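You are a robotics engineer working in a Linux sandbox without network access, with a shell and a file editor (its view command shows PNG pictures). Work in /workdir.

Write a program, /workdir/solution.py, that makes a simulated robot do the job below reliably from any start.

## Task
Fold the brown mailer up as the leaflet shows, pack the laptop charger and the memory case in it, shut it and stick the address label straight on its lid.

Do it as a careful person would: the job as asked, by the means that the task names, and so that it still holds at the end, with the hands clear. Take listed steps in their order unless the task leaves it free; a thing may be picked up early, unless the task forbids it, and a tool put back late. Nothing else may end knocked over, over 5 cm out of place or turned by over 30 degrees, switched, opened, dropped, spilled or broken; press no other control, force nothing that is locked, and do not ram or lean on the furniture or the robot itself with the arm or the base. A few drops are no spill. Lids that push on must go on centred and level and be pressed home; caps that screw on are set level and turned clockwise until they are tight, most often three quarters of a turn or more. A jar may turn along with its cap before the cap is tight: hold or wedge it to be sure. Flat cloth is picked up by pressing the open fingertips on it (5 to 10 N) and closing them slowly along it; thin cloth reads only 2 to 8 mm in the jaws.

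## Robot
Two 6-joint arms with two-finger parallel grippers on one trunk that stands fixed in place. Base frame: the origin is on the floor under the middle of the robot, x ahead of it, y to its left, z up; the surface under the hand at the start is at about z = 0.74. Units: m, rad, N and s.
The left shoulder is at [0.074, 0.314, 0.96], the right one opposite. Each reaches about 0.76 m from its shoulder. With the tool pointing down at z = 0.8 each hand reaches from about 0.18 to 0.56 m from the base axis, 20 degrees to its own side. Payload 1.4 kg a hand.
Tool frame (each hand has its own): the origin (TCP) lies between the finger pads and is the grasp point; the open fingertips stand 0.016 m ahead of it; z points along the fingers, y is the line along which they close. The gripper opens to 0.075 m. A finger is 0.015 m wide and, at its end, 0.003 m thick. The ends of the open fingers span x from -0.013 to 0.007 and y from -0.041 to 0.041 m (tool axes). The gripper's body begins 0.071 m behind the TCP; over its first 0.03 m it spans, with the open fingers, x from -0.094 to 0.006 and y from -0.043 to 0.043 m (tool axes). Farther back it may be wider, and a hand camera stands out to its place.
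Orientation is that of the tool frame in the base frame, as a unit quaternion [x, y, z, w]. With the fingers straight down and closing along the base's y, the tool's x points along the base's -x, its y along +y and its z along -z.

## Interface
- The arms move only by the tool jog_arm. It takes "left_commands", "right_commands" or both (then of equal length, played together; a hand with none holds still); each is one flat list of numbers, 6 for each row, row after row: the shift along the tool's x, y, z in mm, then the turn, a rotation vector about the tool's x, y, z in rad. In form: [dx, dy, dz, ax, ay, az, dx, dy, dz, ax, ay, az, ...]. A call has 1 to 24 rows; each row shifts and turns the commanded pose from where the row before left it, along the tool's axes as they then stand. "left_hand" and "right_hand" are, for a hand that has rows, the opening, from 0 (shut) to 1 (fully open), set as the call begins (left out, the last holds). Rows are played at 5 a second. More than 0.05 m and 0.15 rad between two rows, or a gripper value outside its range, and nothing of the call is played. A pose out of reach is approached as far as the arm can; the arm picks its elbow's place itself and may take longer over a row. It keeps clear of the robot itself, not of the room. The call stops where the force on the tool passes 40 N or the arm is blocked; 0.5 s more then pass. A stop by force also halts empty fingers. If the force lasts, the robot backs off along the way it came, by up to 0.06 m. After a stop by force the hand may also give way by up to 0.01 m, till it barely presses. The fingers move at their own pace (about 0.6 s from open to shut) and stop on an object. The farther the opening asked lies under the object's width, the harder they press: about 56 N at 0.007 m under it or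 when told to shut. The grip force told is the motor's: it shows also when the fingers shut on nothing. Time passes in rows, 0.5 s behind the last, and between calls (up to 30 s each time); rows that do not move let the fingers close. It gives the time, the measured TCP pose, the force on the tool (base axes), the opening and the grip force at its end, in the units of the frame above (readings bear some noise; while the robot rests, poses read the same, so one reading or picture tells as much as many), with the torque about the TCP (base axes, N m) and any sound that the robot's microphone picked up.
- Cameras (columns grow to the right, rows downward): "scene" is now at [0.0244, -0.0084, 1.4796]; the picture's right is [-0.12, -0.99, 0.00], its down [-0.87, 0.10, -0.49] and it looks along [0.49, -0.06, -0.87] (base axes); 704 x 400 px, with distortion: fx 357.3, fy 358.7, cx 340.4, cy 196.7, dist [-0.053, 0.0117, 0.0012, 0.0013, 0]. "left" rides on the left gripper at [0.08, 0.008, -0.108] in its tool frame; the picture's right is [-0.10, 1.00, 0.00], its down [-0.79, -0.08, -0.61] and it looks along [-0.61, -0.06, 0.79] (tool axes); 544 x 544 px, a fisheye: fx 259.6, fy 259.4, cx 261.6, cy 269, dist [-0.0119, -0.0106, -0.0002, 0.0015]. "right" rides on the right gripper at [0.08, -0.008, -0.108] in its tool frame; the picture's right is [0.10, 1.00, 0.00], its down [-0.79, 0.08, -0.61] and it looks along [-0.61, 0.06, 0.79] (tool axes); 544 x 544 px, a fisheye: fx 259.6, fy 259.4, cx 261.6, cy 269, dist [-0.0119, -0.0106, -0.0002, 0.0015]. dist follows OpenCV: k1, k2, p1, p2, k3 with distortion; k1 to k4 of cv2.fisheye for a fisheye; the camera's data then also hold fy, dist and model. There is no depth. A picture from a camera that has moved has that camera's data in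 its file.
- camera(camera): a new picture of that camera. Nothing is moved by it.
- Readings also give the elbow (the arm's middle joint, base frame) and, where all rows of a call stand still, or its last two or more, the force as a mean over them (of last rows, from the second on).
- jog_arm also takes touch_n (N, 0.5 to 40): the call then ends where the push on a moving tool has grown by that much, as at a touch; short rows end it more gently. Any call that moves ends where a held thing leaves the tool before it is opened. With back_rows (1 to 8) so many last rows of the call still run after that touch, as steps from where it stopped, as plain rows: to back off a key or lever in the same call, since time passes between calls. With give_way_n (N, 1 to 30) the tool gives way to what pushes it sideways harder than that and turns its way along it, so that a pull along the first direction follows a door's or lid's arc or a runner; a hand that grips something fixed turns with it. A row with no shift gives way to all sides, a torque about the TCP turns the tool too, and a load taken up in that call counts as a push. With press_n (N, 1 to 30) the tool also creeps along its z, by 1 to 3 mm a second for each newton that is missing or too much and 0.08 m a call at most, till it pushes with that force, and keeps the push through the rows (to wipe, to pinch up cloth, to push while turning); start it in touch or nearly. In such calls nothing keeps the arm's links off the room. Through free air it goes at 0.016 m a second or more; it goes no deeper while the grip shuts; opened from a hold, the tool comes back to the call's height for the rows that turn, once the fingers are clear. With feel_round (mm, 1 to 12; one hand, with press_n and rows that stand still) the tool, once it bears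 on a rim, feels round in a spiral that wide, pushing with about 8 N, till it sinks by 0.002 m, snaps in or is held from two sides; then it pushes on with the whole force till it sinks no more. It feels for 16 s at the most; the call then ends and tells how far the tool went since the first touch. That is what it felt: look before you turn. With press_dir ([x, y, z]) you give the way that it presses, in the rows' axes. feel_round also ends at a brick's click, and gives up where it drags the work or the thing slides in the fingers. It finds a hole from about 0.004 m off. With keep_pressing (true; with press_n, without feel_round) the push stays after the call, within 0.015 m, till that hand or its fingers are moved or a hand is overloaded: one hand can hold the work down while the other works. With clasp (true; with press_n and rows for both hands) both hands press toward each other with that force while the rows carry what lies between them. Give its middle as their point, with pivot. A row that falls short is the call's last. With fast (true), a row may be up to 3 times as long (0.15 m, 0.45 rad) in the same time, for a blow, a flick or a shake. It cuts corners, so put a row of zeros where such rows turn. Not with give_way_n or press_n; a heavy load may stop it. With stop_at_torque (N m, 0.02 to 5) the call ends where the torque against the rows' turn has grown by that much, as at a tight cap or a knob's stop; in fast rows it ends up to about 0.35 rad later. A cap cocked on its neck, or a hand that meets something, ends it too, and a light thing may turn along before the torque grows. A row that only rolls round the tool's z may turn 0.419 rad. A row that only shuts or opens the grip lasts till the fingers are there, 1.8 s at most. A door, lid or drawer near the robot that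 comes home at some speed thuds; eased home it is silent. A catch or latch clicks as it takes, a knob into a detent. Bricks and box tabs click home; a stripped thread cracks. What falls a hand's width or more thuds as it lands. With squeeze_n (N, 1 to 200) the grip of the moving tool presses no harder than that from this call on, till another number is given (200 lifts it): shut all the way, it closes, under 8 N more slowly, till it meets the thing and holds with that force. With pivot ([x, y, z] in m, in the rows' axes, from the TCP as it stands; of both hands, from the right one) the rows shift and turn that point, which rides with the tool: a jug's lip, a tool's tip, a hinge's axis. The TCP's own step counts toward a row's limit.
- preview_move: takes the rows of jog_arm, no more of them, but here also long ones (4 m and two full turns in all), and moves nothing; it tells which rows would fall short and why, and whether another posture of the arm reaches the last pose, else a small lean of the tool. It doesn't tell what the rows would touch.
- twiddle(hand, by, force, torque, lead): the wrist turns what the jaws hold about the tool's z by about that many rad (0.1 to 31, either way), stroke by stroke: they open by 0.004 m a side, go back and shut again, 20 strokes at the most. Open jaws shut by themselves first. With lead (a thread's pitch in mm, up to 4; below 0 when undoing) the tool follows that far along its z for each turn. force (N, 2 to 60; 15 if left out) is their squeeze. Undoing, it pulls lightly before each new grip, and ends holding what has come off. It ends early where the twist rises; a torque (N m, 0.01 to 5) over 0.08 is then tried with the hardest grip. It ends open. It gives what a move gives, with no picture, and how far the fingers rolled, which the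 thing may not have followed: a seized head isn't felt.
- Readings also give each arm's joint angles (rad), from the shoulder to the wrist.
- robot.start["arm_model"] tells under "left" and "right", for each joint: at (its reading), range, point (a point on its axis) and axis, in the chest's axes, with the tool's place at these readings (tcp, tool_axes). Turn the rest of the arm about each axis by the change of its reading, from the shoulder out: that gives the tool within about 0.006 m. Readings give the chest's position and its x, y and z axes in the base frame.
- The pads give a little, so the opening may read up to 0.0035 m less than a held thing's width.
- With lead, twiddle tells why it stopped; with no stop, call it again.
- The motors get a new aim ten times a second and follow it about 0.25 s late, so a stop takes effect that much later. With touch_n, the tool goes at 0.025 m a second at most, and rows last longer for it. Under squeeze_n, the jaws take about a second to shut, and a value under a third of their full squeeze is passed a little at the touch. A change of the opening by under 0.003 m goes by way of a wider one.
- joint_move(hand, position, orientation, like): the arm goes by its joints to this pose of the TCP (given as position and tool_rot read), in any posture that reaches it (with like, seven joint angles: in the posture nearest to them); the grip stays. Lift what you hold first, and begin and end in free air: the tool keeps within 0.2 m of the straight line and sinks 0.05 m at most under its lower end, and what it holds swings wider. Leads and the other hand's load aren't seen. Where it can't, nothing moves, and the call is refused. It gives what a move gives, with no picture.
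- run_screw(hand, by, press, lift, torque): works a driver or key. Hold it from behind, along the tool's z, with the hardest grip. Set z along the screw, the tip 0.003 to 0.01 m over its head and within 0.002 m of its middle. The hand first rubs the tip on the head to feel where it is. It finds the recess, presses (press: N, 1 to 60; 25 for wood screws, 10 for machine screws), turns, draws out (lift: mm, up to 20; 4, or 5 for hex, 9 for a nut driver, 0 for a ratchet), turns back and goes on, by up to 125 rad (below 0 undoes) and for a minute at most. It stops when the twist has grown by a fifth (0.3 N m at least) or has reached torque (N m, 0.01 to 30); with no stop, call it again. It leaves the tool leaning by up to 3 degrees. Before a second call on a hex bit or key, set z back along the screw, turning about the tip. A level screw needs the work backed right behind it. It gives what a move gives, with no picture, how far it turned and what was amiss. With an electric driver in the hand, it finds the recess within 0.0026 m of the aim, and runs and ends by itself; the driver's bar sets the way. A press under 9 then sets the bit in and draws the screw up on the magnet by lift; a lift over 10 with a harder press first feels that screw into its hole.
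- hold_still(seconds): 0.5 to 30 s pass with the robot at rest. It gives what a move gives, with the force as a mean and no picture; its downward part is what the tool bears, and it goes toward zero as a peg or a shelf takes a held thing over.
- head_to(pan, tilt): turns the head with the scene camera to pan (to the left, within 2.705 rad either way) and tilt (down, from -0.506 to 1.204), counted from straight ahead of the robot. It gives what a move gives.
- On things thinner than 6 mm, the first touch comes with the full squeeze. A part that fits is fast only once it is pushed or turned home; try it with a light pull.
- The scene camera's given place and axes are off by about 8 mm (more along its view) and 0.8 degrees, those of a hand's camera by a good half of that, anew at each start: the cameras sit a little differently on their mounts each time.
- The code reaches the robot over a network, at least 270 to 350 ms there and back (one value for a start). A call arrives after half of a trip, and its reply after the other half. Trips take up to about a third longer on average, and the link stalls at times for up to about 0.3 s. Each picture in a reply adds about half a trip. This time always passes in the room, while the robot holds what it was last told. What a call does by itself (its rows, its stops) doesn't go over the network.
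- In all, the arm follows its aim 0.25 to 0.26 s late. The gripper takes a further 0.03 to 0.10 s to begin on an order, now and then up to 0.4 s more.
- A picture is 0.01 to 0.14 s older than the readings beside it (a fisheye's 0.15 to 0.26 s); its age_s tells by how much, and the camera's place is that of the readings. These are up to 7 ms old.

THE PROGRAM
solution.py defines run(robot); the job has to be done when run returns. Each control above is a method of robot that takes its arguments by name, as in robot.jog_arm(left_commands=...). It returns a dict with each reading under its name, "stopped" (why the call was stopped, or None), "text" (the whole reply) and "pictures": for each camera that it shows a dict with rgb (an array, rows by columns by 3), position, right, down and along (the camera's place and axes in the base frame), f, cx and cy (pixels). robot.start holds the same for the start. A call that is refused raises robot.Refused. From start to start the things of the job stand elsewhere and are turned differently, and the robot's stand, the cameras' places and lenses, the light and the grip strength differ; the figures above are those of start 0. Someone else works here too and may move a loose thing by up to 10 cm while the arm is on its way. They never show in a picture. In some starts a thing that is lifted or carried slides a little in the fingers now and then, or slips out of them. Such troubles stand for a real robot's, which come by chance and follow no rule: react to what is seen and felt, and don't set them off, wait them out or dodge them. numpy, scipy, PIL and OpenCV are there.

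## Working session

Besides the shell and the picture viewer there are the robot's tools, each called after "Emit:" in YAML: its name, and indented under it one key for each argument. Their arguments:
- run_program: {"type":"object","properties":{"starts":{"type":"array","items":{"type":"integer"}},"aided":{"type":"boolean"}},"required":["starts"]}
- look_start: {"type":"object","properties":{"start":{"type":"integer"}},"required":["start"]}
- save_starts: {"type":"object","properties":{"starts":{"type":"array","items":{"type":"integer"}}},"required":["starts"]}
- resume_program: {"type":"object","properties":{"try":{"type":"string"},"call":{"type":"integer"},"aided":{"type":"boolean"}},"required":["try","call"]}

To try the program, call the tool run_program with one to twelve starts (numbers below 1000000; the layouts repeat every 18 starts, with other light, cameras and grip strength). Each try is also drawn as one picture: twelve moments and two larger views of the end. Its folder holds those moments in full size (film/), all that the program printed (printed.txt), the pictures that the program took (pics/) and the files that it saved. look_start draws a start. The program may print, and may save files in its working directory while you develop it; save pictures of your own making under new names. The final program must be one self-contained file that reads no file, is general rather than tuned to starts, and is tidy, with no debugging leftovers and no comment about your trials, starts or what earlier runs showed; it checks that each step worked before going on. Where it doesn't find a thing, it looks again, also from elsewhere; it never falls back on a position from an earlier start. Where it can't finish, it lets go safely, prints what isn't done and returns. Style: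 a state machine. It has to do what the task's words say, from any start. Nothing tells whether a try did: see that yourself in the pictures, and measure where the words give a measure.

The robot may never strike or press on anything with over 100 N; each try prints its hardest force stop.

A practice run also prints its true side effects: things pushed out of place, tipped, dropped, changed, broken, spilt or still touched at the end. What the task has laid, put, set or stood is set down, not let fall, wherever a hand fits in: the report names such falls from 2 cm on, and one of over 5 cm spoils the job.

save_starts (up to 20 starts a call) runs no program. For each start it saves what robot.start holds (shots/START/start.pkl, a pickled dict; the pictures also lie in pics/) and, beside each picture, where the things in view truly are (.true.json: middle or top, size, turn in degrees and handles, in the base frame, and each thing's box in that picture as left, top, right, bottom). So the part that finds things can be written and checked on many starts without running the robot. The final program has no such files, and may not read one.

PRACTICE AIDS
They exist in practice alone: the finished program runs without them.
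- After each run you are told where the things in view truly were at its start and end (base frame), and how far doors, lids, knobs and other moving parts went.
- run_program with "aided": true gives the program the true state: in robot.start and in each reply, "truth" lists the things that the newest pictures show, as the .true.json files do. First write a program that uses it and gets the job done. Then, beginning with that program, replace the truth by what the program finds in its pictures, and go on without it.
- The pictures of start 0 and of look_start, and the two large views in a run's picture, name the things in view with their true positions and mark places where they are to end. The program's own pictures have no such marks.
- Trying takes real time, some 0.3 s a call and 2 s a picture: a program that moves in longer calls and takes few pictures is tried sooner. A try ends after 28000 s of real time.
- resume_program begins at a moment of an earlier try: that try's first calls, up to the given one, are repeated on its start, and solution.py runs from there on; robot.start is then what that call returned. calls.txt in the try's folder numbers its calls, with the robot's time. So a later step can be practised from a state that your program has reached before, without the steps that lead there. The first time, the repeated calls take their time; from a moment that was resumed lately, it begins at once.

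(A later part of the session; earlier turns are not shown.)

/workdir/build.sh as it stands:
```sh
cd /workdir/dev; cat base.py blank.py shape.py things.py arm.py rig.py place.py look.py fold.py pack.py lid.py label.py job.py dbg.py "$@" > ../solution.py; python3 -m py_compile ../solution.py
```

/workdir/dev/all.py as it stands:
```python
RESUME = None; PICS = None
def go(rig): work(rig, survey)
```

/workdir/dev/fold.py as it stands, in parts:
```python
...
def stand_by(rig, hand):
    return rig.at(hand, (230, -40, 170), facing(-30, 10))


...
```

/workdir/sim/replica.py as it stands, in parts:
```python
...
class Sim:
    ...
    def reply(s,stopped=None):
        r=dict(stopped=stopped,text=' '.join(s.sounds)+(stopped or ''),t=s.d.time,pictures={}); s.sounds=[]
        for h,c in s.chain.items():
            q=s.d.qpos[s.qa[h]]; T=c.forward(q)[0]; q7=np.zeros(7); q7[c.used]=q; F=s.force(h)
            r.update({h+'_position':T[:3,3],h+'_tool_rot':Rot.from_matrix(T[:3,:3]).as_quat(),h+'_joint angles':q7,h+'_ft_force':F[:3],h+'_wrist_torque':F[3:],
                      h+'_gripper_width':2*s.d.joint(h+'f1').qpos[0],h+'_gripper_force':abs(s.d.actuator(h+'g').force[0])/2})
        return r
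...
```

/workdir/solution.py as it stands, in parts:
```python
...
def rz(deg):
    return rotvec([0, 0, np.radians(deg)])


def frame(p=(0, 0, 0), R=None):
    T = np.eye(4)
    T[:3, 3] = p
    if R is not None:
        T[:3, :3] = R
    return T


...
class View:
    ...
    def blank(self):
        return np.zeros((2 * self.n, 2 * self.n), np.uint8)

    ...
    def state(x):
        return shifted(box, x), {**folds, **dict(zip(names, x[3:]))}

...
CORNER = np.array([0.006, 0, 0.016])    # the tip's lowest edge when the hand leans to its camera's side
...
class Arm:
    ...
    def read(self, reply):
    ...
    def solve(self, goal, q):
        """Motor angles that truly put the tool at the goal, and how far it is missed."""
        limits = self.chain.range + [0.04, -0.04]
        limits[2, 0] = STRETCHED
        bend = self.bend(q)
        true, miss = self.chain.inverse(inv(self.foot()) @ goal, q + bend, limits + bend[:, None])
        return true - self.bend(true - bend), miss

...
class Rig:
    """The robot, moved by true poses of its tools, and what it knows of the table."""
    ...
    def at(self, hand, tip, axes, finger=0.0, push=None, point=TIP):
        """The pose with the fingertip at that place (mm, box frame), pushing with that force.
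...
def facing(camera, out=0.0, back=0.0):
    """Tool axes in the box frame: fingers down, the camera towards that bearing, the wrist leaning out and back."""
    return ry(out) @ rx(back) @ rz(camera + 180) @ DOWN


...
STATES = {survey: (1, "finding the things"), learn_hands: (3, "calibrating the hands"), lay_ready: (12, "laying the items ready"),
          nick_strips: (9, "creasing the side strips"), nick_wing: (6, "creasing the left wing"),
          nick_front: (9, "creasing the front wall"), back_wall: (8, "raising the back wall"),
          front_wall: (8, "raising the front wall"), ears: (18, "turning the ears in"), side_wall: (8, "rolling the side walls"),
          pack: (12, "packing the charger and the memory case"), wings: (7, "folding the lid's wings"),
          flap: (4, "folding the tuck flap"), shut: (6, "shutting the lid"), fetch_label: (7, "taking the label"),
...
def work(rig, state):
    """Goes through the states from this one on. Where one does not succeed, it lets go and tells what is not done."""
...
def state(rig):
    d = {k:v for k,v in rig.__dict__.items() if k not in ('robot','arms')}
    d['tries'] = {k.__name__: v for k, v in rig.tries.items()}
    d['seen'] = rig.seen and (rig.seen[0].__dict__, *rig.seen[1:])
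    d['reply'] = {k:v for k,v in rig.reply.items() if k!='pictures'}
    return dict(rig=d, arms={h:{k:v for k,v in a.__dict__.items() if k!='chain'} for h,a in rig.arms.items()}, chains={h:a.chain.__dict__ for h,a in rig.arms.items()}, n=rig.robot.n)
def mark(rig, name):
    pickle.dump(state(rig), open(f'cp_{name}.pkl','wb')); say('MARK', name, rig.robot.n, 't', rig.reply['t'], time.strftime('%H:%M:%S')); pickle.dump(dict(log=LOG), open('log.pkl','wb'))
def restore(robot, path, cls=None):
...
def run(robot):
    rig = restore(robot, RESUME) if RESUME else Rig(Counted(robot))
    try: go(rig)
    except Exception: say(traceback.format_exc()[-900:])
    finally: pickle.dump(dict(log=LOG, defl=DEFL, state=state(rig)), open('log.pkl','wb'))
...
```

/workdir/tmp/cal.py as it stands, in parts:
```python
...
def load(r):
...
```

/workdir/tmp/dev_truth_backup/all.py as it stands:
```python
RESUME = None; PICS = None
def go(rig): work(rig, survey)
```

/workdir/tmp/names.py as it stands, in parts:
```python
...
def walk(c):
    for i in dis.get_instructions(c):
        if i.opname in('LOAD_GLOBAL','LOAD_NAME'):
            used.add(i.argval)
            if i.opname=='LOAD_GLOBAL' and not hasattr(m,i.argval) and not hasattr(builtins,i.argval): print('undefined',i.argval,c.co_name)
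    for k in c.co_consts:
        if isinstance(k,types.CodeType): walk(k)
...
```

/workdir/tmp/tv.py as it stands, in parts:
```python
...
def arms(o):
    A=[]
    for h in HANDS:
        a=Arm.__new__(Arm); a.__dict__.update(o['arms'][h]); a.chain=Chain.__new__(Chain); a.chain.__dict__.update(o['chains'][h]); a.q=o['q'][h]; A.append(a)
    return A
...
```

```bash
cd /workdir; cat dev/label.py dev/look.py dev/place.py
```

```text
# ---------------------------------------------------------------- the label
LID_TOP = 64
SPOT = 18       # the leaflet has the label this far right of the lid's middle
STIFF = 38      # the label bends this far from its end
PINCH = 17      # so much of it is taken between the fingers
DROOP = 11      # by so many degrees the held label hangs below the line of the fingers


def push_box(rig, goal):
    """Two fingertips on the front wall slide the shut box to the goal."""
    start = rig.box

    def poses(box, y, z):
        rig.box = box
        return {h: rig.at(h, (78, y, z), facing(0, 30)) for h in HANDS}

    def go(steps, **options):
        rig.move({h: [step[h] for step in steps] for h in HANDS}, **options)

    go([poses(start, -88, 110), poses(start, -88, 30)], grip=dict.fromkeys(HANDS, 0))
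    go([poses(blend(start, goal, s), -71, 30) for s in np.linspace(0, 1, 4)], speed=0.06)
    go([poses(goal, -88, 30), poses(goal, -88, 110), {h: stand_by(rig, h) for h in HANDS}])


def by_end(base, y, z, camera, pitch):
    """The pose with the fingertips at that place on a frame's y axis, pointing along it and down by the pitch."""
    return base @ frame([0, y / 1000, z / 1000], facing(camera, 0, 90 - pitch)) @ frame(-TIP)


def at_label(rig, camera, pitch, depth):
    """The pose on the line that slopes down to where the label bends, with the fingertips so many mm short of it."""
    c, n = cs(pitch)
    return by_end(rig.things[LABEL], STIFF - SIZE[LABEL][1] / 2 - depth * c, depth * n, camera, pitch)


def label_way(rig, camera, pitch):
    """The hand's poses above the label, before it, round its end, and with the label peeled off."""
    edge = STIFF * cs(pitch)[0]
    return [by_end(rig.things[LABEL], -71, 60, camera, pitch), at_label(rig, camera, pitch, edge + 16),
            at_label(rig, camera, pitch, edge - PINCH), by_end(rig.things[LABEL], -5, 95, camera, pitch)]


def take_label(rig, camera, pitch):
    """Pinches the label's free end and peels the label off the feeder. Tells whether it came off."""
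    hand, below = "right", STIFF * cs(pitch)[1]
    for _ in range(3):
        rig.move({hand: label_way(rig, camera, pitch)[:1]}, grip={hand: (below + 5) / 500}, rest=1)
        rig.arms[hand].hangs_free()
        shift = look_closely(rig, hand, LABEL)
        if shift is None or shift < 12:
            break
    if shift is None:
        return False
    _, before, around, peeled = label_way(rig, camera, pitch)
    rig.move({hand: [before]}, speed=0.1)
    rig.move({hand: [around]}, speed=0.05, rest=1)
    show(rig, 'at label', hand, pic=True)
    # The lower finger sticks where it first meets the label's edge, so the hand backs out as that edge swings up.
    for half in np.linspace(below, 0, 6):
        rig.move({hand: [at_label(rig, camera, pitch, np.sqrt(STIFF ** 2 - half ** 2) - PINCH)]}, grip={hand: half / 500}, rest=1)
    rig.move({hand: [rig.arms[hand].goal]}, rest=2)
    show(rig, f'pinched {(inv(rig.arms[hand].goal) @ rig.arms[hand].true_pose())[:3, 3] * 1000} {rig.arms[hand].width}', hand, pic=True)
    rig.move({hand: [peeled]}, speed=0.04, carrying=True, rest=1)
    rig.arms[hand].hangs_free()
    show(rig, 'peeled', hand, pic=True); lab(rig)
    shift = look_closely(rig, hand, LABEL)
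    return shift is None or shift > 15


def aim_label(rig, camera, pitch=18):
    """Shows the held label to the scene camera. Gives the hand's poses that lay it straight on its spot."""
    spot = rig.box @ frame([SPOT / 1000, 0, 0])
    rig.move({"right": [by_end(spot, -45, LID_TOP + 95, camera, pitch)]}, carrying=True, rest=3)
    tips = spot @ frame([0, -0.045, (LID_TOP + 95) / 1000], rx(-pitch - DROOP))
    picture, view, hidden = sight(rig)
    fit = fit_thing(picture, view, colours(picture, view, hidden), LABEL, tips @ frame([0, 0.047, 0]), [0], hidden)
    held = inv(fit.pose) @ tips if fit.quality > 0.3 else frame([0, -0.047, 0])
    say('in hand', fit.quality, held[:2, 3] * 1000, yaw_of(held)); lab(rig)
    lane, free = spot @ frame([held[0, 3], 0, 0], rz(yaw_of(held))), np.clip(-1000 * held[1, 3], 38, 57) + STIFF - SIZE[LABEL][1] / 2

    def laying(slope, lift=0, back=0):
        """With the label's far end at the lid's hinge, and the label at that slope to the lid."""
        y, z = (SIZE[LABEL][1] - STIFF) * np.array(cs(slope)) + free * np.array(cs(30))
        return by_end(lane, SIZE[LABEL][1] / 2 - y - back, LID_TOP + z + lift, camera, 30)

    return laying


def lay_label(rig, laying):
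    """Sets the far end down at the hinge and swings the held end down onto the lid."""
    rig.move({"right": [laying(44, 30), laying(44, 8)]}, carrying=True)
    show(rig, 'over', "right", pic=True); lab(rig)
    rig.move({"right": [laying(44, -3)]}, speed=0.03, carrying=True)
    rig.move({"right": [laying(slope, -2) for slope in np.linspace(44, 1, 6)]}, speed=0.05, carrying=True)
    show(rig, 'laid', "right", pic=True); lab(rig)


def free_label(rig, laying):
    """One hand pins the label down while the other opens and peels its finger off the glue."""
    def pin(y, z, force=0):
        return rig.at("left", (-SPOT, y, LID_TOP + z), facing(0, 35), push=(0, 0, -force), point=CORNER)

    rig.move({"left": [pin(30, 40)]}, grip={"left": 0})
    rig.move({"left": [pin(30, 8), pin(30, 0), pin(30, 0, 5)]}, speed=0.06)
    rig.move({"left": [pin(30, 6), pin(-5, 8), pin(-5, 0), pin(-5, 0, 6)]}, speed=0.06)
    show(rig, 'pinned', "left", pic=True); lab(rig)
    rig.move({"right": [laying(0, 0, 1)]}, grip={"right": 0.008}, rest=2)
    show(rig, 'opened', "right", pic=True); lab(rig)
    rig.move({"right": [laying(0, 2, 14), laying(0, 6, 30)]}, speed=0.03)
    show(rig, 'drawn', "right", pic=True); lab(rig)
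    rig.move({"right": [laying(0, 48, 25), stand_by(rig, "right")]})
    let_go(rig, "left", 40)
    rig.move({"left": [stand_by(rig, "left")]})


def rub_label(rig):
    """One hand holds the lid. Lane by lane, the other's fingertips press on the label's middle and spread to its edges."""
    hand, spot = "right", inv(rig.box) @ rig.things[LABEL]

    def pose(y, z, force=0):
        tip = 1000 * apply(spot, [0, y / 1000, 0])
        return rig.at(hand, (tip[0], tip[1], LID_TOP + z), rz(yaw_of(spot)) @ facing(-90, 0, 22), push=(0, 0, -force), point=CORNER)

    rig.move({"left": [rig.at("left", (66, 0, LID_TOP + 40), facing(0, 45), point=CORNER)]}, grip={"left": 0})
    rig.move({"left": [rig.at("left", (66, 0, LID_TOP + z), facing(0, 45), point=CORNER) for z in (12, 5, 0, -2)]}, speed=0.08)
    bear_down(rig, "left", 12)
    show(rig, 'lid held', "left")
    rig.move({hand: [pose(0, 60)]}, grip={hand: 0})
    for y in (0, 13, 26, 39, 51, -13, -26, -39, -51):
        rig.move({hand: [pose(y, 10), pose(y, 10), pose(y, 10), pose(y, 3), pose(y, -1), pose(y, -1, 6)]}, grip={hand: 0.004}, speed=0.1)
        rig.move({hand: [pose(y, -1, 6)] * 5 + [pose(y, 0), pose(y, 10)]}, grip={hand: 0.068}, speed=0.1)
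    rig.move({hand: [pose(0, 60), stand_by(rig, hand)]})
    let_go(rig, "left", 60)


def see_label(rig):
    """Finds the label on the lid. Tells whether it lies there."""
    picture, camera, hidden = rig.seen
    spot = rig.box @ frame([SPOT / 1000, 0, LID_TOP / 1000])
    fit = fit_thing(picture, camera, colours(picture, camera, hidden), LABEL, spot, [-20, 0, 20], hidden)
    rig.things[LABEL] = fit.pose
    say('on lid', fit.quality, (inv(rig.box) @ fit.pose)[:2, 3] * 1000, yaw_of(inv(rig.box) @ fit.pose)); lab(rig)
    return fit.quality > 0.3


# ---------------------------------------------------------------- looking
SHUT = dict(B=(89, 92), L=(88, 92), T=(86, 90))
AJAR = dict(L=(-10, 78), T=(20, 105))
LOCKED = dict(o=90, t=80, i=100, fe=90, be=90)
VANTAGES = ((0.28, 0.42, 1.0), (0.3, 0.2, 1.0), (0.42, 0.33, 0.97))


def body_of(name, pose, margin=0):
    x, y, z = SIZE[name]
    return apply(pose, block(x + margin, y + margin, 0, z))


def sight(rig, camera="scene"):
    """A new picture, where its camera truly is, and what of the robot stands in its way."""
    picture = rig.picture(camera)
    hidden = [PLATFORM] + [body for h, arm in rig.arms.items() for body in (arm.jaws() if h == camera else arm.bodies())]
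    return picture, picture.pose @ rig.seat if camera == "scene" else rig.arms[camera].camera_pose(), hidden


def settle_camera(rig, picture, spread):
    """Fits the scene camera's seat to the flat blank, whose place is known within the spread (mm, mm, degrees)."""
    seen, information, share = fit_blank(picture, inv(rig.box) @ picture.pose @ rig.seat)
    if share < 0.4:
        return False
    weight = np.linalg.cholesky(information / 4).T
    scale = np.r_[[0.006] * 3, [0.01] * 3, spread]

    def residual(x):
        gap = inv(shifted(rig.box, x[6:]) @ seen) @ picture.pose @ twist(x)
        return np.r_[weight @ np.r_[gap[:3, 3], logrot(gap[:3, :3])], x / scale]

    x = least_squares(residual, np.zeros(9), x_scale=scale).x
    rig.box, rig.seat = shifted(rig.box, x[6:]), twist(x)
    say('seat', share, x[:6] * 1000, x[6:])
    return True


def find_mailer(rig):
    """Finds the flat blank, with the head turned this way and that until it shows."""
    park(rig)
    for pan, tilt in ((0, 1.0), (0.15, 0.9), (-0.15, 1.1)):
        rig.note(rig.robot.head_to(pan=pan, tilt=tilt))
        picture = rig.picture("scene")
        rig.box = find_blank(picture)
        if settle_camera(rig, picture, (100, 100, 20)):
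            rig.floor = floor_before(picture, picture.pose @ rig.seat)
            return
    raise Trouble("no flat mailer is to be seen")


def look(rig, *changes, hands=HANDS):
    """Takes the hands away and sees where the mailer is and how it is folded.

    Each change is one guess at what has become of the folds: the ranges that they now lie in.
    """
    park(rig, hands)
    picture, camera, hidden = rig.seen = sight(rig)
    hidden = hidden + [body_of(LABEL, rig.things[LABEL], 25)]

    def best_from(box):
        return max((fit_mailer(picture, camera, box, rig.folds, {**leeway(rig.folds), **change}, hidden)
                    for change in changes or [{}]), key=lambda fit: fit.score)

    fit = best_from(rig.box)
    if fit.quality < 0.8:
        say('WIDE', fit.quality)
        moves = product((-70, 0, 70), (-70, 0, 70), (-25, 0, 25))
        moved = max((fit_mailer(picture, camera, shifted(rig.box, m), fit.folds, {}, hidden) for m in moves), key=lambda fit: fit.score)
        fit = max(fit, best_from(moved.pose), key=lambda fit: fit.score)
    rig.box, rig.folds = fit.pose, fit.folds
    rig.folds.update({side + n: angle for side in "lr" if rolled(fit.folds, side) for n, angle in LOCKED.items()})
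    compare(rig, fit)
    if fit.quality < 0.55:
        raise Trouble("the mailer does not look as it should")


def search(rig, name, picture, camera, hidden):
    """The thing where it was last seen or put, or else the best match anywhere."""
    if name in rig.things:
        fit = fit_thing(picture, camera, colours(picture, camera, hidden), name, rig.things[name], [0], hidden, name == LABEL)
        if fit.quality > 0.5 or fit.quality > 0.25 and name != LABEL and in_box(rig.box, fit.pose, name):
            return fit.pose
    fit = find_thing(picture, camera, name, hidden)
    return fit.pose if fit.quality > 0.42 else None


def locate(rig, name):
    """Finds an item, or the label on its feeder: in the last scene picture, or else with a hand's camera."""
    hand = "right" if name == LABEL else "left"
    walls = [apply(panel_poses(rig.box, rig.folds)["F"], PANELS["F"][3])] if rig.folds["F"] > 60 else []
    covers = walls + [body_of(CASE, rig.things[CASE])] if name == CHARGER else walls
    picture, camera, hidden = rig.seen
    pose = search(rig, name, picture, camera, hidden + covers + [rig.floor])
    for x, y, z in VANTAGES:
        if pose is None:
            say('VANTAGE', name)
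            rig.move({hand: [frame([x, rig.arms[hand].side * y, z], DOWN)]}, grip={hand: 0.075}, rest=1)
            picture, camera, hidden = sight(rig, hand)
            pose = search(rig, name, picture, camera, hidden + covers)
    if pose is None:
        raise Trouble(f"the {name} is not to be found")
    rig.things[name] = pose
    compare_thing(rig, name)


def find_items(rig):
    look(rig)
    locate(rig, CASE)
    locate(rig, CHARGER)


def look_closely(rig, hand, name):
    """Corrects the place of the thing below the hand. Gives the shift in mm, or None if the thing is gone."""
    picture, camera, hidden = sight(rig, hand)
    before = rig.things[name]
    fit = fit_thing(picture, camera, colours(picture, camera, hidden), name, before, [0], hidden, name == LABEL)
    say('close', name, fit.quality, off_by(fit.pose, before))
    if fit.quality < 0.3:
        return None
    rig.things[name] = fit.pose
    compare_thing(rig, name)
    return max(off_by(fit.pose, before))


# ---------------------------------------------------------------- getting ready
def park(rig, hands=HANDS):
    """Takes the hands up and out of the scene camera's view."""
    def way(arm):
        return [frame([np.clip(0.25 - arm.goal[0, 3], 0, 0.04), 0, np.clip(0.9 - arm.goal[2, 3], 0, 0.06)]) @ arm.goal, frame([0.28, arm.side * 0.42, 1.0], DOWN)]

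    for _ in range(3):
        if not hands:
            return
        stopped = rig.move({h: way(rig.arms[h]) for h in hands})
        astray = [h for h in hands if stopped or np.linalg.norm((rig.arms[h].command - rig.arms[h].reading)[:3, 3]) > 0.02]
        for h in hands:
            rig.arms[h].hangs_free()
        hands = astray


def drag(rig, goal, y=35):
    """Slides the flat blank to the goal with a fingertip on each side wall."""
    start, axes, spot = rig.box, facing(0, 5, 0), np.array([132, y, 0])

    def poses(box, z, push=None):
        rig.box = box
        return {h: rig.at(h, spot + [0, 0, z], axes, push=push) for h in HANDS}

    def pulling(s, pull):
        here, ahead = poses(blend(start, goal, s), 3), poses(blend(start, goal, s + 0.01), 3)
        return {h: rig.arms[h].pushing(here[h], pull * unit(ahead[h][:3, 3] - here[h][:3, 3]) + [0, 0, -10]) for h in HANDS}

    def go(steps, **options):
        rig.move({h: [step[h] for step in steps] for h in HANDS}, **options)

    go([poses(start, 120), poses(start, 30)], grip=dict.fromkeys(HANDS, 0))
    go([poses(start, z) for z in (20, 13, 8, 4, 0, -4)] + [poses(start, 3, (0, 0, -10))], speed=0.06)
    go([pulling(s, 4.5) for s in np.linspace(0, 1, 5)], speed=0.08, rest=1)
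    aims, ends = {h: arm.goal for h, arm in rig.arms.items()}, poses(goal, 3)
    for _ in range(2):
        show(rig, 'dragged', *HANDS)
        lags = {h: (ends[h] - arm.true_pose())[:3, 3] * [1, 1, 0] for h, arm in rig.arms.items()}
        aims = {h: frame(np.clip(1.3 * lags[h], -0.02, 0.02)) @ aims[h] for h in HANDS}
        go([aims], speed=0.06, rest=1)
    show(rig, 'dragged', *HANDS)
    here = {h: arm.true_pose() for h, arm in rig.arms.items()}
    go([here, {h: frame([0, 0, 0.03]) @ here[h] for h in HANDS}, poses(goal, 120)], speed=0.15)


# From the blank's middle, for the left hand: the tool's x and y and its height, then its yaw, pitch and roll.
SHOWINGS = [((0.02, 0.08, 0.87), 0, 0, 0), ((-0.02, 0.02, 0.81), 45, 0, 0), ((0.02, 0.0, 0.81), 0, -20, 0),
            ((0.04, 0.04, 0.82), -90, -20, 0), ((0.06, 0.03, 0.82), -120, 0, 0), ((-0.02, 0.12, 0.81), -30, 20, 0),
            ((-0.02, 0.12, 0.81), -30, 0, -25)]


def calibrate_hands(rig):
    """Learns where the tools truly are from the hand cameras' views of the flat blank. Tells whether there were enough."""
    views = []
    for hand, arm in rig.arms.items():
        s = arm.side
        for (x, y, z), yaw, pitch, roll in SHOWINGS:
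            pose = frame([rig.box[0, 3] + x, rig.box[1, 3] + s * y, z], rz(s * yaw) @ ry(pitch) @ rx(-s * roll) @ DOWN)
            try:
                rig.move({hand: [pose]}, rest=1)
            except Trouble:
                continue
            picture = rig.picture(hand)
            camera, information, share = fit_blank(picture, inv(rig.box) @ picture.pose)
            if share > 0.45:
                views.append((arm, arm.q, camera, information))
        rig.move({hand: [frame([0.33, s * 0.28, 0.92], DOWN)]}, grip={hand: 0})
        if sum(view[0] is arm for view in views) < 4:
            return False
    rig.box, misfit = calibrate(rig.arms, rig.box, views)
    say('cal', rig.box[:3, 3] * 1000, misfit)
    return np.median(misfit) < 3


def ready(rig, hands=HANDS):
    rig.move({h: [stand_by(rig, h)] for h in hands})
    for h in hands:
        rig.arms[h].hangs_free()
```

```bash
cd /workdir; cat > tmp/rr.py <<'E'
import sys,pickle,glob; sys.path.insert(0,'/workdir')
import solution as S
from solution import *
S.say=lambda *a:None
for f in sorted(glob.glob('runs/075*/cp_shut1.pkl'))+sorted(glob.glob('runs/075*/cp_wings1.pkl')):
    d=pickle.load(open(f,'rb'))
    class R: start={}; Refused=Exception
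    R.start=d['rig']['reply']
    rig=restore(R,f)
    out=[]
    for dx in (0,0.02,-0.02):
        rig.box=frame([dx,0,0])@rig.place
        arm=rig.arms['left']; q=arm.solve(stand_by(rig,'left'),arm.aimed)[0]
        m=[]
        for z in (100,78,62):
            p=rig.at('left',(96,-21,z),rz(-7.5)@facing(0,56),point=CORNER); q,miss=arm.solve(p,q); m.append(round(miss*1000))
        out.append(m)
    print(f[5:-4],out,q*57.3)
E
python3 tmp/rr.py | tail -14; cat dev/fold.py dev/pack.py
```

```text
075_start25/cp_shut1 [[0, 0, 0], [0, 0, 0], [0, 0, 0]] [ 13.7  10.1 149.3  -9.2  37.7 -53.5]
075_start31/cp_shut1 [[0, 0, 0], [0, 0, 0], [0, 0, 0]] [ 13.8  12.4 146.8  -6.   38.4 -55.5]
075_start33/cp_shut1 [[0, 0, 0], [0, 0, 0], [0, 0, 0]] [ 13.7   9.9 149.8  -9.8  37.7 -51.8]
075_start35/cp_shut1 [[0, 0, 0], [0, 0, 0], [0, 0, 0]] [ 14.    7.7 151.8 -12.4  37.3 -51.4]
075_start31/cp_wings1 [[0, 0, 0], [0, 0, 0], [0, 0, 0]] [ 13.8  12.4 146.8  -6.   38.4 -55.5]


# ---------------------------------------------------------------- folding
# Places are in mm in the box frame, written for the right hand (Rig.at mirrors them for the left).
OTHER = {"left": "right", "right": "left"}
TOP = 1000 * CARD


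def cs(deg):
    return np.cos(np.radians(deg)), np.sin(np.radians(deg))


def stand_by(rig, hand):
    return rig.at(hand, (230, -40, 170), facing(-30, 10))


def bear_down(rig, hand, force, pull=0):
    """Presses down with that force from where the hand touches, and then pulls towards the mailer's front."""
    arm = rig.arms[hand]
    pushes = [(0, 0, -force), (0, -pull, -force)][:1 + (pull > 0)]
    rig.move({hand: [arm.pushing(arm.true_pose(), rig.box[:3, :3] @ push) for push in pushes]}, speed=0.15)


def hold(rig, hand, spot, axes, force=22, over=100, pull=0):
    """Pins the mailer to the table with the shut fingertips."""
    x, y = spot
    rig.move({hand: [rig.at(hand, (x, y, over), axes)]}, grip={hand: 0})
    rig.move({hand: [rig.at(hand, (x, y, z), axes) for z in (22, 12, 5, -2)]}, speed=0.15)
    bear_down(rig, hand, force, pull)
    show(rig, 'hold', hand)


def let_go(rig, hand, lift=100):
    """Takes the load off without shifting what the hand rests on, and lifts the hand."""
    here = rig.arms[hand].true_pose()
    rig.move({hand: [here, frame([0, 0, lift / 1000]) @ here]}, speed=0.15)


def nick(rig, hand, edge, camera, outward, length, force=26, lean=0):
    """Starts a crease: one fingertip pins the blank, the other pad takes the panel's edge, and the hand rolls.

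    outward: the bearing from the crease to the edge, length: how far from the edge the blank is pinned.
    """
    arm, way = rig.arms[hand], np.append(cs(outward), 0)
    finger, wide = np.sign(facing(camera)[:, 1] @ way), length + 9

    def pose(span, roll, force=force, z=0):
        axes = rz(outward) @ ry(-roll) @ facing(camera - outward, 0, lean)
        return rig.at(hand, np.append(edge, TOP + z) - length * way, axes, -finger * span / 2, (0, 0, -force))

    rig.move({hand: [pose(wide, -2, 0, z) for z in (90, 18, 9, 5, 2, 0, -2)]}, grip={hand: wide / 1000})
    rig.move({hand: [pose(wide, -0.5)]}, speed=0.12)
    show(rig, f'down {rig.tip(hand, finger * wide / 2)}', hand)
    rig.move({hand: [pose(length, -1)]}, grip={hand: 0}, rest=4, squeeze_n=15)
    show(rig, f"felt {arm.squeeze} {rig.tip(hand, finger * 500 * arm.width)}", hand, pic=True)
    if 1000 * arm.width > length - 12:
        rig.play({hand: [arm.solve(pose(length - 2, roll), arm.aimed)[0] for roll in (10, 26, 41)]}, {}, dict(fast=True))
        show(rig, f"roll {arm.squeeze}", hand, pic=True)
        rig.move({hand: [pose(length, roll) for roll in (30, 18)]}, grip={hand: wide / 1000}, squeeze_n=200)
    here = arm.true_pose()
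    rig.move({hand: [here] + [frame([0, 0, z]) @ here for z in (0.004, 0.012, 0.1)]}, grip={hand: 0.075}, squeeze_n=200)
    show(rig, 'nicked', hand)


def on_wall(side, x, angle, r, off):
    """The place r along the front (-1) or back (1) wall when it is raised by the angle, and off its outer face."""
    c, s = cs(angle)
    return np.array([x, side * (61.5 + r * c + off * s), 1.4 + r * s - off * c])


def wall_push(side, angle):
    c, s = cs(angle)
    return np.interp(angle, (10, 110, 144), (0, 5, 10)) * np.array([0, -side * s, c])


def raise_back(rig, hand):
    holder = OTHER[hand]

    def pose(tip, lean, yaw, roll, push=None):
        return rig.at(hand, tip, rz(yaw) @ facing(-90, lean) @ rz(roll), push=push)

    def behind(x, angle, r, *turns):
        return pose(on_wall(1, x, angle, r, 6), *turns, push=wall_push(1, angle) * min(1, 55 / r) ** 2)

    rig.move({hand: [rig.at(hand, (190, 100, 110), facing(-60, 30)), pose((185, 180, 50), 58, -28, 0)]}, grip={hand: 0})
    hold(rig, holder, (40, -36), facing(0, 0, 28), 26)
    rig.move({hand: [pose((165, 192, 5), 58, -28, 0)]}, speed=0.1)
    show(rig, 'beside', hand, pic=True)
    rig.move({hand: [pose((116, 198, 5), 58, -28, 0), behind(96, 7, 136, 60, -26, 4), behind(80, 10, 136, 60, -26, 6),
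                     behind(72, 15, 134, 60, -24, 10)]}, speed=0.06)
    show(rig, 'under', hand, pic=True)
    rig.move({hand: [behind(72, 28, 128, 64, -18, 22), behind(74, 50, 120, 70, -4, 35), behind(76, 70, 112, 70, 8, 25)]}, speed=0.1)
    show(rig, 'lift', hand, pic=True)
    rig.move({hand: [behind(74, 78, 90, 68, 12, 20), behind(70, 85, 58, 65, 12, 12)]}, speed=0.1)
    show(rig, 'slide', hand, pic=True)
    rig.move({hand: [behind(70, 100, 52, 60, 8, 0), behind(70, 118, 52, 55, 0, -8), behind(70, 144, 52, 52, -5, -15)]}, speed=0.1)
    show(rig, 'over', hand, holder, pic=True)
    rig.wait(20)
    show(rig, 'dwelt', hand)
    rig.move({hand: [pose(on_wall(1, 72, a, 54, 8), *turns) for a, *turns in ((115, 55, 0, -8), (90, 62, 10, 10), (62, 66, 10, 22))]}, speed=0.15)
    show(rig, 'eased', hand)
    rig.move({hand: [pose((185, 115, 70), 58, -5, 5), rig.at(hand, (230, 40, 130), facing(-60, 25)), stand_by(rig, hand)]}, speed=0.15)
    let_go(rig, holder, 120)
    rig.move({holder: [stand_by(rig, holder)]})
    show(rig, 'back done', hand, pic=True)


def raise_front(rig, hand, start):
    """The pad of the outer finger takes the wall's edge up by friction, then bends the wall far over."""
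    holder = OTHER[hand]
    axes = facing(0, 30, 4)

    def ahead(z, y=-134):
        return rig.at(hand, (76, y, z), axes, 37.5)

    def pad(angle, push=None, width=75):
        tip = on_wall(-1, 76, angle, 63, 1.4) - [0, 0, 12] if angle <= 90 else on_wall(-1, 76, angle, 53, 1.4)
        return rig.at(hand, np.maximum(tip, [0, -200, 4]), axes, width / 2, push)

    def lifting(angle):
        return pad(angle, (0, np.interp(angle, (15, 50, 90), (7.5, 6, 3)), np.interp(angle, (15, 50, 90), (2, 2, 0))))

    low = max(4, 63 * cs(start)[1] - 12)
    rig.move({hand: [ahead(100, -110), ahead(70)]}, grip={hand: 0.075})
    hold(rig, holder, (8, 15), facing(-90, 18, 20), 21, 120, 4.5)
    rig.move({hand: [ahead(low + 16), ahead(low)]}, speed=0.1)
    rig.move({hand: [pad(start), pad(start, (0, 7.5, 0))]}, speed=0.05, rest=1)
    show(rig, f'before {rig.tip(hand, 37.5)}', hand, pic=True)
    rig.move({hand: [lifting(a) for a in np.linspace(start, 90, 7)]}, speed=0.05)
    show(rig, f'upright {rig.tip(hand, 37.5)}', hand, pic=True)
    rig.move({hand: [pad(100, wall_push(-1, 100), 54)]}, grip={hand: 0.054}, speed=0.08)
    rig.move({hand: [pad(a, wall_push(-1, a), 54) for a in (110, 120, 132, 144)]}, speed=0.08)
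    show(rig, 'over', hand, holder, pic=True)
    rig.wait(25)
    show(rig, 'dwelt', hand, pic=True)
    rig.move({hand: [pad(a, width=54) for a in (120, 100, 85, 70)] + [rig.at(hand, (85, -95, 100), axes, 27), stand_by(rig, hand)]}, speed=0.15)
    let_go(rig, holder, 130)
    show(rig, 'front done', hand, pic=True)


def hold_middle(rig, hand):
    hold(rig, hand, (15, 5), facing(-90, 18, 18), 22, 120)


def turn_ears(rig, hand):
    def behind(side, angle, axes, force=0.0, off=5, r=45):
        (c, s), (cw, sw) = cs(angle), cs(84)
        inward = np.array([0, -side * sw, cw])
        along, across = c * np.array([1, 0, 0]) + s * inward, c * inward - s * np.array([1, 0, 0])
        return rig.at(hand, on_wall(side, 95, 84, 20, 0) + r * along - off * across, axes, push=force * across)

    back = [(0, -90, 38, 0), (30, -90, 45, 10), (60, -90, 50, 22), (90, -95, 45, 30), (120, -105, 32, 33), (138, -115, 24, 33), (155, -115, 22, 33)]
    rig.move({hand: [rig.at(hand, (190, 70, 120), facing(-80, 30)), rig.at(hand, (162, 92, 70), facing(-90, 38)),
                     behind(1, 0, facing(-90, 38), off=22)]}, grip={hand: 0})
    show(rig, 'behind', hand, pic=True)
    rig.move({hand: [behind(1, a, facing(*turns), a / 70) for a, *turns in back]}, speed=0.1, rest=5)
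    show(rig, 'back ear', hand, pic=True)
    rig.move({hand: [behind(1, a, facing(-110, 28, 30)) for a in (135, 115, 90, 65)] + [rig.at(hand, (140, 0, 85), facing(-120, 20, 15))]}, speed=0.15)
    front = [(0, -150, 10, 8), (30, -145, 12, 10), (60, -130, 15, 10), (90, -115, 18, 6), (120, -100, 16, 2), (138, -90, 12, 0), (150, -90, 12, 0)]
    rig.move({hand: [rig.at(hand, (150, -90, 85), facing(-150, 10, 5)), behind(-1, 0, facing(-150, 10, 5), off=24)]})
    show(rig, 'ahead', hand, pic=True)
    rig.move({hand: [behind(-1, a, facing(*turns), a / 70) for a, *turns in front]}, speed=0.1, rest=5)
    show(rig, 'front ear', hand, pic=True)
    rig.move({hand: [behind(-1, a, facing(-90, 15, 8), r=42) for a in (135, 115, 90, 65)] + [rig.at(hand, (150, -20, 100), facing(-90, 12, 8))]}, speed=0.15)
    show(rig, 'ears done', hand)


def straighten_walls(rig, hand):
    """Turning the ears leaves both walls leaning out; a push sets them up again."""
    def behind(tip, lean, yaw, roll, push=None):
        return rig.at(hand, tip, rz(yaw) @ facing(-90, lean) @ rz(roll), push=push)

    def ahead(tip, push=None):
        return rig.at(hand, tip, facing(-150, 10, 5), push=push)

    clear = ahead(on_wall(-1, 76, 55, 56, 16))
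    rig.move({hand: [ahead((110, -90, 100)), ahead((80, -114, 80)), clear]}, grip={hand: 0})
    rig.move({hand: [ahead(on_wall(-1, 76, 92, 45, 6), (0, 2, 0))]}, speed=0.08, rest=3)
    show(rig, 'front up', hand, pic=True)
    rig.move({hand: [ahead((76, -90, 48)), ahead((90, -90, 100))]})
    way = [rig.at(hand, (190, 100, 110), facing(-60, 30)), behind((160, 130, 60), 58, -5, 5), behind(on_wall(1, 75, 60, 50, 12), 62, 8, 15)]
    rig.move({hand: [rig.at(hand, (190, 0, 120), facing(-90, 20))] + way})
    rig.move({hand: [behind(on_wall(1, 75, 92, 50, 6), 62, 8, 10, (0, -2, 0))]}, speed=0.08, rest=3)
    show(rig, 'back up', hand, pic=True)
    rig.move({hand: way[::-1]})
    show(rig, 'straight', hand)


# The inner fingertip's x and z, the opening, the hand's lean outward and backward, and its push.
ROLL = [(92, 110, 60, 45, 24, (-1, 0)), (76, 104, 60, 48, 24, (-0.7, -0.5)), (63, 94, 60, 45, 24, (-0.7, -1)),
        (53, 80, 60, 36, 25, (-1, -1.5)), (50, 66, 57, 26, 27, (-1, -2)), (51, 50, 52, 20, 30, (-1, -3)),
        (55, 37, 47, 14, 34, (-1, -3)), (63, 28, 38, 8, 38, (-1, -3)), (73, 24, 28, 4, 41, (-1, -2)),
        (82, 23, 19, 0, 44, (-1, -1))]


def roll_side(rig, hand, curled):
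    def inner(x, z, lean, width=0, push=(0, 0), back=22):
        return rig.at(hand, (x, 24, z), facing(-90, lean, back), width / 2, (push[0], 0, push[1]))

    if curled:
        rig.move({hand: [inner(150, 140, 40, 60), inner(135, 92, 45, 60)]}, grip={hand: 0.06})
    else:
        rig.move({hand: [inner(225, 100, 15), inner(245, 35, 30), inner(240, 4, 35)]}, grip={hand: 0})
        rig.move({hand: [inner(218, 4, 35, push=(-1.5, 0))]}, speed=0.08)
        show(rig, 'under', hand)
        arc = [(98 + r * c, r * s, (-s, c)) for (c, s), r in zip(map(cs, (15, 30, 45, 60, 75)), (116, 114, 113, 113, 112))]
        rig.move({hand: [inner(x, z, 35, push=push) for x, z, push in arc[:3]]}, speed=0.1)
        show(rig, 'arc', hand)
        for (x, z, push), width, lean in zip(arc[3:], (30, 60), (38, 42)):
            rig.move({hand: [inner(x, z, lean, width, push)]}, grip={hand: width / 1000})
    for x, z, width, lean, back, push in ROLL[2 * curled:]:
        rig.move({hand: [inner(x, z, lean, width, push, back)]}, grip={hand: width / 1000}, speed=0.1)
    rig.move({hand: [inner(90, 22, 0, 10, back=45)]}, grip={hand: 0.009}, speed=0.06, rest=2)
    show(rig, f'shut {rig.tip(hand, 0, PALM)}', hand)
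    press_home(rig, hand)
    rig.move({hand: [rig.arms[hand].true_pose()]})
    rig.move({hand: [inner(95, 22, 0, back=46)]}, grip={hand: 0.034}, rest=1)
    rig.move({hand: [inner(95, 85, 0, back=28), rig.at(hand, (110, -10, 120), facing(-90, 10, 15))]})
    show(rig, 'side done', hand)


def press_home(rig, hand):
    """With the rolled wall between the fingers, the edge of the palm pushes its top down until the tabs click."""
    arm, force = rig.arms[hand], 10
    x, y, _ = rig.tip(hand, point=PALM)
    for _ in range(10):
        pose = rig.at(hand, (x, y, 72), facing(-90, 0, 45), push=(-0.1 * force, 0, -force), point=PALM)
        stopped = rig.move({hand: [pose]}, speed=0.05, rest=6)
        show(rig, f'press {force:.0f} {rig.tip(hand, 0, PALM)} {arm.width*1000:.1f} {arm.squeeze}', hand)
        if rig.heard("click") or arm.squeeze < 1 and rig.tip(hand, point=PALM)[2] < 66:
            return
        force += -2 if stopped else np.clip(0.6 * (37 - np.linalg.norm(arm.force)), 1, 6)


# ---------------------------------------------------------------- packing
BERTH = {CHARGER: (-22, 24, 8), CASE: (30, -23, -8)}    # place in the box, and the hand's lean off the nearer wall
STAGES = ((-292, -72), (-256, 100))                     # beside the blank, where no folding hand comes down


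def lifted(pose, mm):
    return frame([0, 0, mm / 1000]) @ pose


def yaw_of(pose):
    return np.degrees(np.arctan2(pose[1, 0], pose[0, 0]))


def reach(arm, poses, margin=0.08):
    """The arm's angles at the last pose, if it goes through all of them at ease and clear of the robot's platform."""
    q, start = arm.aimed, arm.goal
    for pose in poses:
        if (np.abs(apply(pose, HULL)) < PLATFORM.max(0) + 0.023).all(1).any():
            return None
        for s in (0.25, 0.5, 0.75, 1):
            q, miss = arm.solve(blend(start, pose, s), q)
            if miss > 0.01:
                return None
        if miss > 0.001 or q[2] < 0.8 or np.abs(q[:, None] - arm.chain.range).min() < margin:
            return None
        start = pose
    return q


def reachable(rig, hand, poses, margin=0.08):
    q = reach(rig.arms[hand], poses, margin)
    return q is not None and rig.allows(hand, q)


def grasp_on(turn, pitch=0, roll=0):
    """The tool's pose in an item's frame, with the jaws across the item."""
    height = 0.004 + 0.018 * np.sin(np.radians(abs(roll)))
    return frame([0, 0, height], rz(turn) @ ry(pitch) @ rx(roll) @ DOWN) @ frame(-TIP)


def choose_carry(rig, item, spot):
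    """The most upright grasp that the arm reaches, and the goal nearest in heading to the spot's that goes with it."""
    leans = [(pitch, roll) for pitch in range(-30, 31, 10) for roll in range(-12, 13, 6)]
    for pitch, roll in sorted(leans, key=lambda lean: abs(lean[0]) / 12 + abs(lean[1]) / 4):
        grasps = [(turn, grasp_on(turn, pitch, roll)) for turn in (0, 180)]
        grasps = [(turn, g) for turn, g in grasps if reachable(rig, "left", [lifted(item @ g, 70), item @ g])]
        for heading in (0, 180, 30, -30, 150, 60, -60, 120, 90, -90):
            for turn, grasp in grasps:
                goal = spot @ frame(R=rz(turn + heading))
                if reachable(rig, "left", [lifted(item @ grasp, 34), goal @ grasp]):
                    return grasp, goal
    return None, None


def draw_closer(rig, name):
    """Slides an item that the jaws cannot get round towards the middle of the table, with the shut fingertips on its top."""
    arm, top = rig.arms["left"], lifted(rig.things[name], SIZE[name][2])[:3, 3]
    way = unit([0.4 - top[0], 0.3 - top[1], 0])

    def pose(axes, along, z):
        return frame(top + (along * way + [0, 0, z]) / 1000, axes) @ frame(-TIP)

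    for axes in (ry(30 * np.sign(way[0])) @ rz(turn) @ DOWN for turn in (0, -90, -45, 45)):
        if reachable(rig, "left", [pose(axes, 50, 80), pose(axes, 5, 0)]):
            rig.move({"left": [pose(axes, 50, 80), pose(axes, 10, 25)]}, grip={"left": 0})
            rig.move({"left": [pose(axes, 5, z) for z in (14, 7, 2, -3)]}, speed=0.06)
            rig.move({"left": [arm.pushing(pose(axes, along, 0), pull * way + [0, 0, -8]) for along, pull in ((5, 0), (10, 3), (70, 3))]}, speed=0.06, rest=2)
            show(rig, 'drawn', "left")
            return let_go(rig, "left", 80)
    raise Trouble(f"the {name} lies out of reach")


def gap(a, size_a, b, size_b):
    """How far apart (mm) two rectangles on the table are; below zero if they overlap."""
    def along(one, size_one, other, size_other):
        corners = apply(inv(one) @ other, np.array([(x, y, 0) for x in (-1, 1) for y in (-1, 1)]) * size_other / 2000)
        return np.max(np.maximum(corners.min(0), -corners.max(0))[:2] * 1000 - np.array(size_one[:2]) / 2)

    return max(along(a, size_a, b, size_b), along(b, size_b, a, size_a))


def holds(rig, name):
    return abs(1000 * rig.arms["left"].width - SIZE[name][1]) < 7


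def in_box(box, pose, name):
    return (np.abs(apply(inv(box), body_of(name, pose))[:, :2]) < [0.094, 0.064]).all()


def hover(rig, name, grasp):
    """Takes the open hand over the item for a close look. Gives what look_closely gives."""
    rig.move({"left": [lifted(rig.things[name] @ grasp, 70)]}, grip={"left": 0.075}, rest=1)
    return look_closely(rig, "left", name)


def pick_up(rig, name, take, height):
    """Grips the item and lifts it. Tells whether it is in the fingers."""
    rig.move({"left": [lifted(take, z) for z in (35, 22, 14, 8, 3, 0)]}, speed=0.1, rest=1)
    if (rig.arms["left"].true_pose() - take)[2, 3] > 0.005:
        show(rig, 'BLOCKED', "left")
        return False
    rig.move({"left": [take]}, grip={"left": 0}, rest=3)
    show(rig, 'gripped', "left")
    if holds(rig, name):
        rig.move({"left": [lifted(take, z) for z in (4, 12, height)]}, speed=0.12, carrying=True)
    return holds(rig, name)


def set_down(rig, name, way, put):
    """Carries the item through the poses of the way and lowers it. Tells whether it stayed in the fingers."""
    if holds(rig, name):
        rig.move({"left": way}, speed=0.15, carrying=True)
        show(rig, 'carried', "left")
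    if holds(rig, name):
        rig.move({"left": [lifted(put, z) for z in (18, 10, 4, 0, -2)]}, speed=0.08, carrying=True)
        show(rig, 'down', "left")
    return holds(rig, name)


def release(rig, name):
    here = rig.arms["left"].true_pose()
    if holds(rig, name):
        rig.move({"left": [here]}, grip={"left": (SIZE[name][1] + 5) / 1000}, rest=2)
    rig.move({"left": [here @ frame([0, 0, -z]) for z in (0.008, 0.025, 0.09)]}, speed=0.12)


def move_item(rig, name, spot):
    """Carries the item low over the table to the spot, or as near to its heading as the grasp allows."""
    for _ in range(3):
        grasp, goal = choose_carry(rig, rig.things[name], spot)
        if grasp is None:
            return draw_closer(rig, name)
        shift = hover(rig, name, grasp)
        if shift is None:
            return
        if shift < 12:
            if pick_up(rig, name, rig.things[name] @ grasp, 34) and set_down(rig, name, [lifted(goal @ grasp, 34)], goal @ grasp):
                rig.things[name] = goal
            return release(rig, name)


def pack_item(rig, name):
    """Carries the item from beside the box to its berth."""
    x, y, lean = BERTH[name]
    turn = 180 * (abs(yaw_of(inv(rig.box) @ rig.things[name])) > 90)
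    grasp = frame(R=rz(turn)) @ frame([0, 0, 0.007], rx(lean) @ DOWN) @ frame(-TIP)
    shift = hover(rig, name, grasp)
    if shift is not None and 15 < shift < 40:
        shift = hover(rig, name, grasp)
    if shift is None or shift > 15:
        return
    berth = rig.box @ frame([x / 1000, y / 1000, CARD], rz(turn))
    above = berth @ grasp @ frame([0, 0, -0.088])
    way = [frame(rig.box[:3, :3] @ [aside, -0.01, 0]) @ above for aside in (-0.275 - x / 1000, 0)] + [above]
    if pick_up(rig, name, rig.things[name] @ grasp, 88) and set_down(rig, name, way, berth @ grasp):
        rig.things[name] = berth
    release(rig, name)
```

```bash
cd /workdir; cat > final.py <<'E'
"""Builds the stripped solution from dev/."""
import ast, re, sys
parts = "base blank shape things arm rig place look fold pack lid label job".split()
src = "".join(open(f"dev/{p}.py").read() for p in parts)
DBG = {"show", "say", "mark", "lab", "compare", "compare_thing"}
def dbg(n): return isinstance(n, ast.Expr) and isinstance(n.value, ast.Call) and getattr(n.value.func, "id", None) in DBG
lines = src.split("\n"); drop = set()
for n in ast.walk(ast.parse(src)):
    for field in ("body", "orelse"):
        body = getattr(n, field, None)
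        if not isinstance(body, list): continue
        for s in body:
            if dbg(s):
                others = [o for o in body if not dbg(o) and o.end_lineno == s.lineno]
                assert not others, lines[s.lineno - 1]
                drop.update(range(s.lineno, s.end_lineno + 1))
                if all(dbg(o) for o in body): assert n.lineno == s.lineno, lines[s.lineno - 1]
out = []
for i, l in enumerate(lines, 1):
    if "mark(rig, state.__name__" in l:
        out.append(l[:len(l) - len(l.lstrip())] + """print(f"{rig.reply['t']:5.0f} s: {STATES[state][1]}")""")
    elif i not in drop: out.append(l)
text = open("dev/head.txt").read() + "\n".join(out).rstrip() + "\n\n\ndef run(robot):\n    work(Rig(robot), survey)\n"
ast.parse(text)
open(sys.argv[1] if len(sys.argv) > 1 else "solution.py", "w").write(text)
E
cat > dev/head.txt <<'E'
"""Folds the mailer, packs the charger and the memory case, shuts the lid and sticks the label on.

The job is a state machine (see STATES at the end). A model of the card, fitted to the scene picture, tells where the
mailer lies and how far each crease is folded; each state goes by that, so a step that did not take is tried again.
The arms' errors are learnt at the start from the hand cameras' views of the flat blank.
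"""
E
python3 final.py tmp/fin.py; wc -l tmp/fin.py; grep -nE "show\(|say\(|lab\(|compare|PICS|traceback|truth" tmp/fin.py; cat tmp/names.py; ./build.sh all.py
```

```text
2059 tmp/fin.py
317:# ---------------------------------------------------------------- the mailer's shape, drawn and compared
338:    return {name: (parent, np.r_[point, 500 * CARD] / 1000, np.r_[axis, 0], slab(np.array(outline) / 1000, 0, CARD))
342:def slab(outline, low, high):
346:PLATFORM = slab([(0.06, -0.4), (0.163, -0.4), (0.163, 0.4), (0.06, 0.4)], 0.75, 0.893)
361:    """A picture redrawn through a plain lens that looks at a spot, to be compared with drawings."""
441:SURROUNDS = slab([(-0.26, -0.13), (0.26, -0.13), (0.26, 0.25), (-0.26, 0.25)], 0, 0)
527:    return slab([(sx * x / 2, ahead + sy * y / 2) for sx in (-1, 1) for sy in (-1, 1)], low, high) / 1000
533:    near = view.paint(view.blank(), slab([(0.25, -0.5), (0.62, -0.5), (0.62, 0.42), (0.25, 0.42)], TABLE, TABLE), 1)
609:    return slab([(0.1, -0.7), (edge, -0.7), (edge, 0.7), (0.1, 0.7)], TABLE, TABLE)
618:CUBE = 0.045 * slab([(-1, -1), (-1, 1), (1, 1), (1, -1)], -1, 1)
716:        return [apply(tool, HULL), apply(tool, np.r_[HULL[:2], HULL[3:5], slab([(0, -0.045), (0, 0.045)], 0, 0.016)])] + [
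1604:        patch = slab([(x / 1000, (y + d) / 1000) for x in (-72, -35) for d in (-10, 10)], 0.064, 0.064)
import sys,dis,builtins,types,importlib.util
sp=importlib.util.spec_from_file_location('s','/workdir/solution.py'); m=importlib.util.module_from_spec(sp); sp.loader.exec_module(m)
used=set()
def walk(c):
    for i in dis.get_instructions(c):
        if i.opname in('LOAD_GLOBAL','LOAD_NAME'):
            used.add(i.argval)
            if i.opname=='LOAD_GLOBAL' and not hasattr(m,i.argval) and not hasattr(builtins,i.argval): print('undefined',i.argval,c.co_name)
    for k in c.co_consts:
        if isinstance(k,types.CodeType): walk(k)
walk(compile(open('/workdir/solution.py').read(),'s','exec'))
print('unused',[n for n in vars(m) if n not in used and not n.startswith('__')])
```

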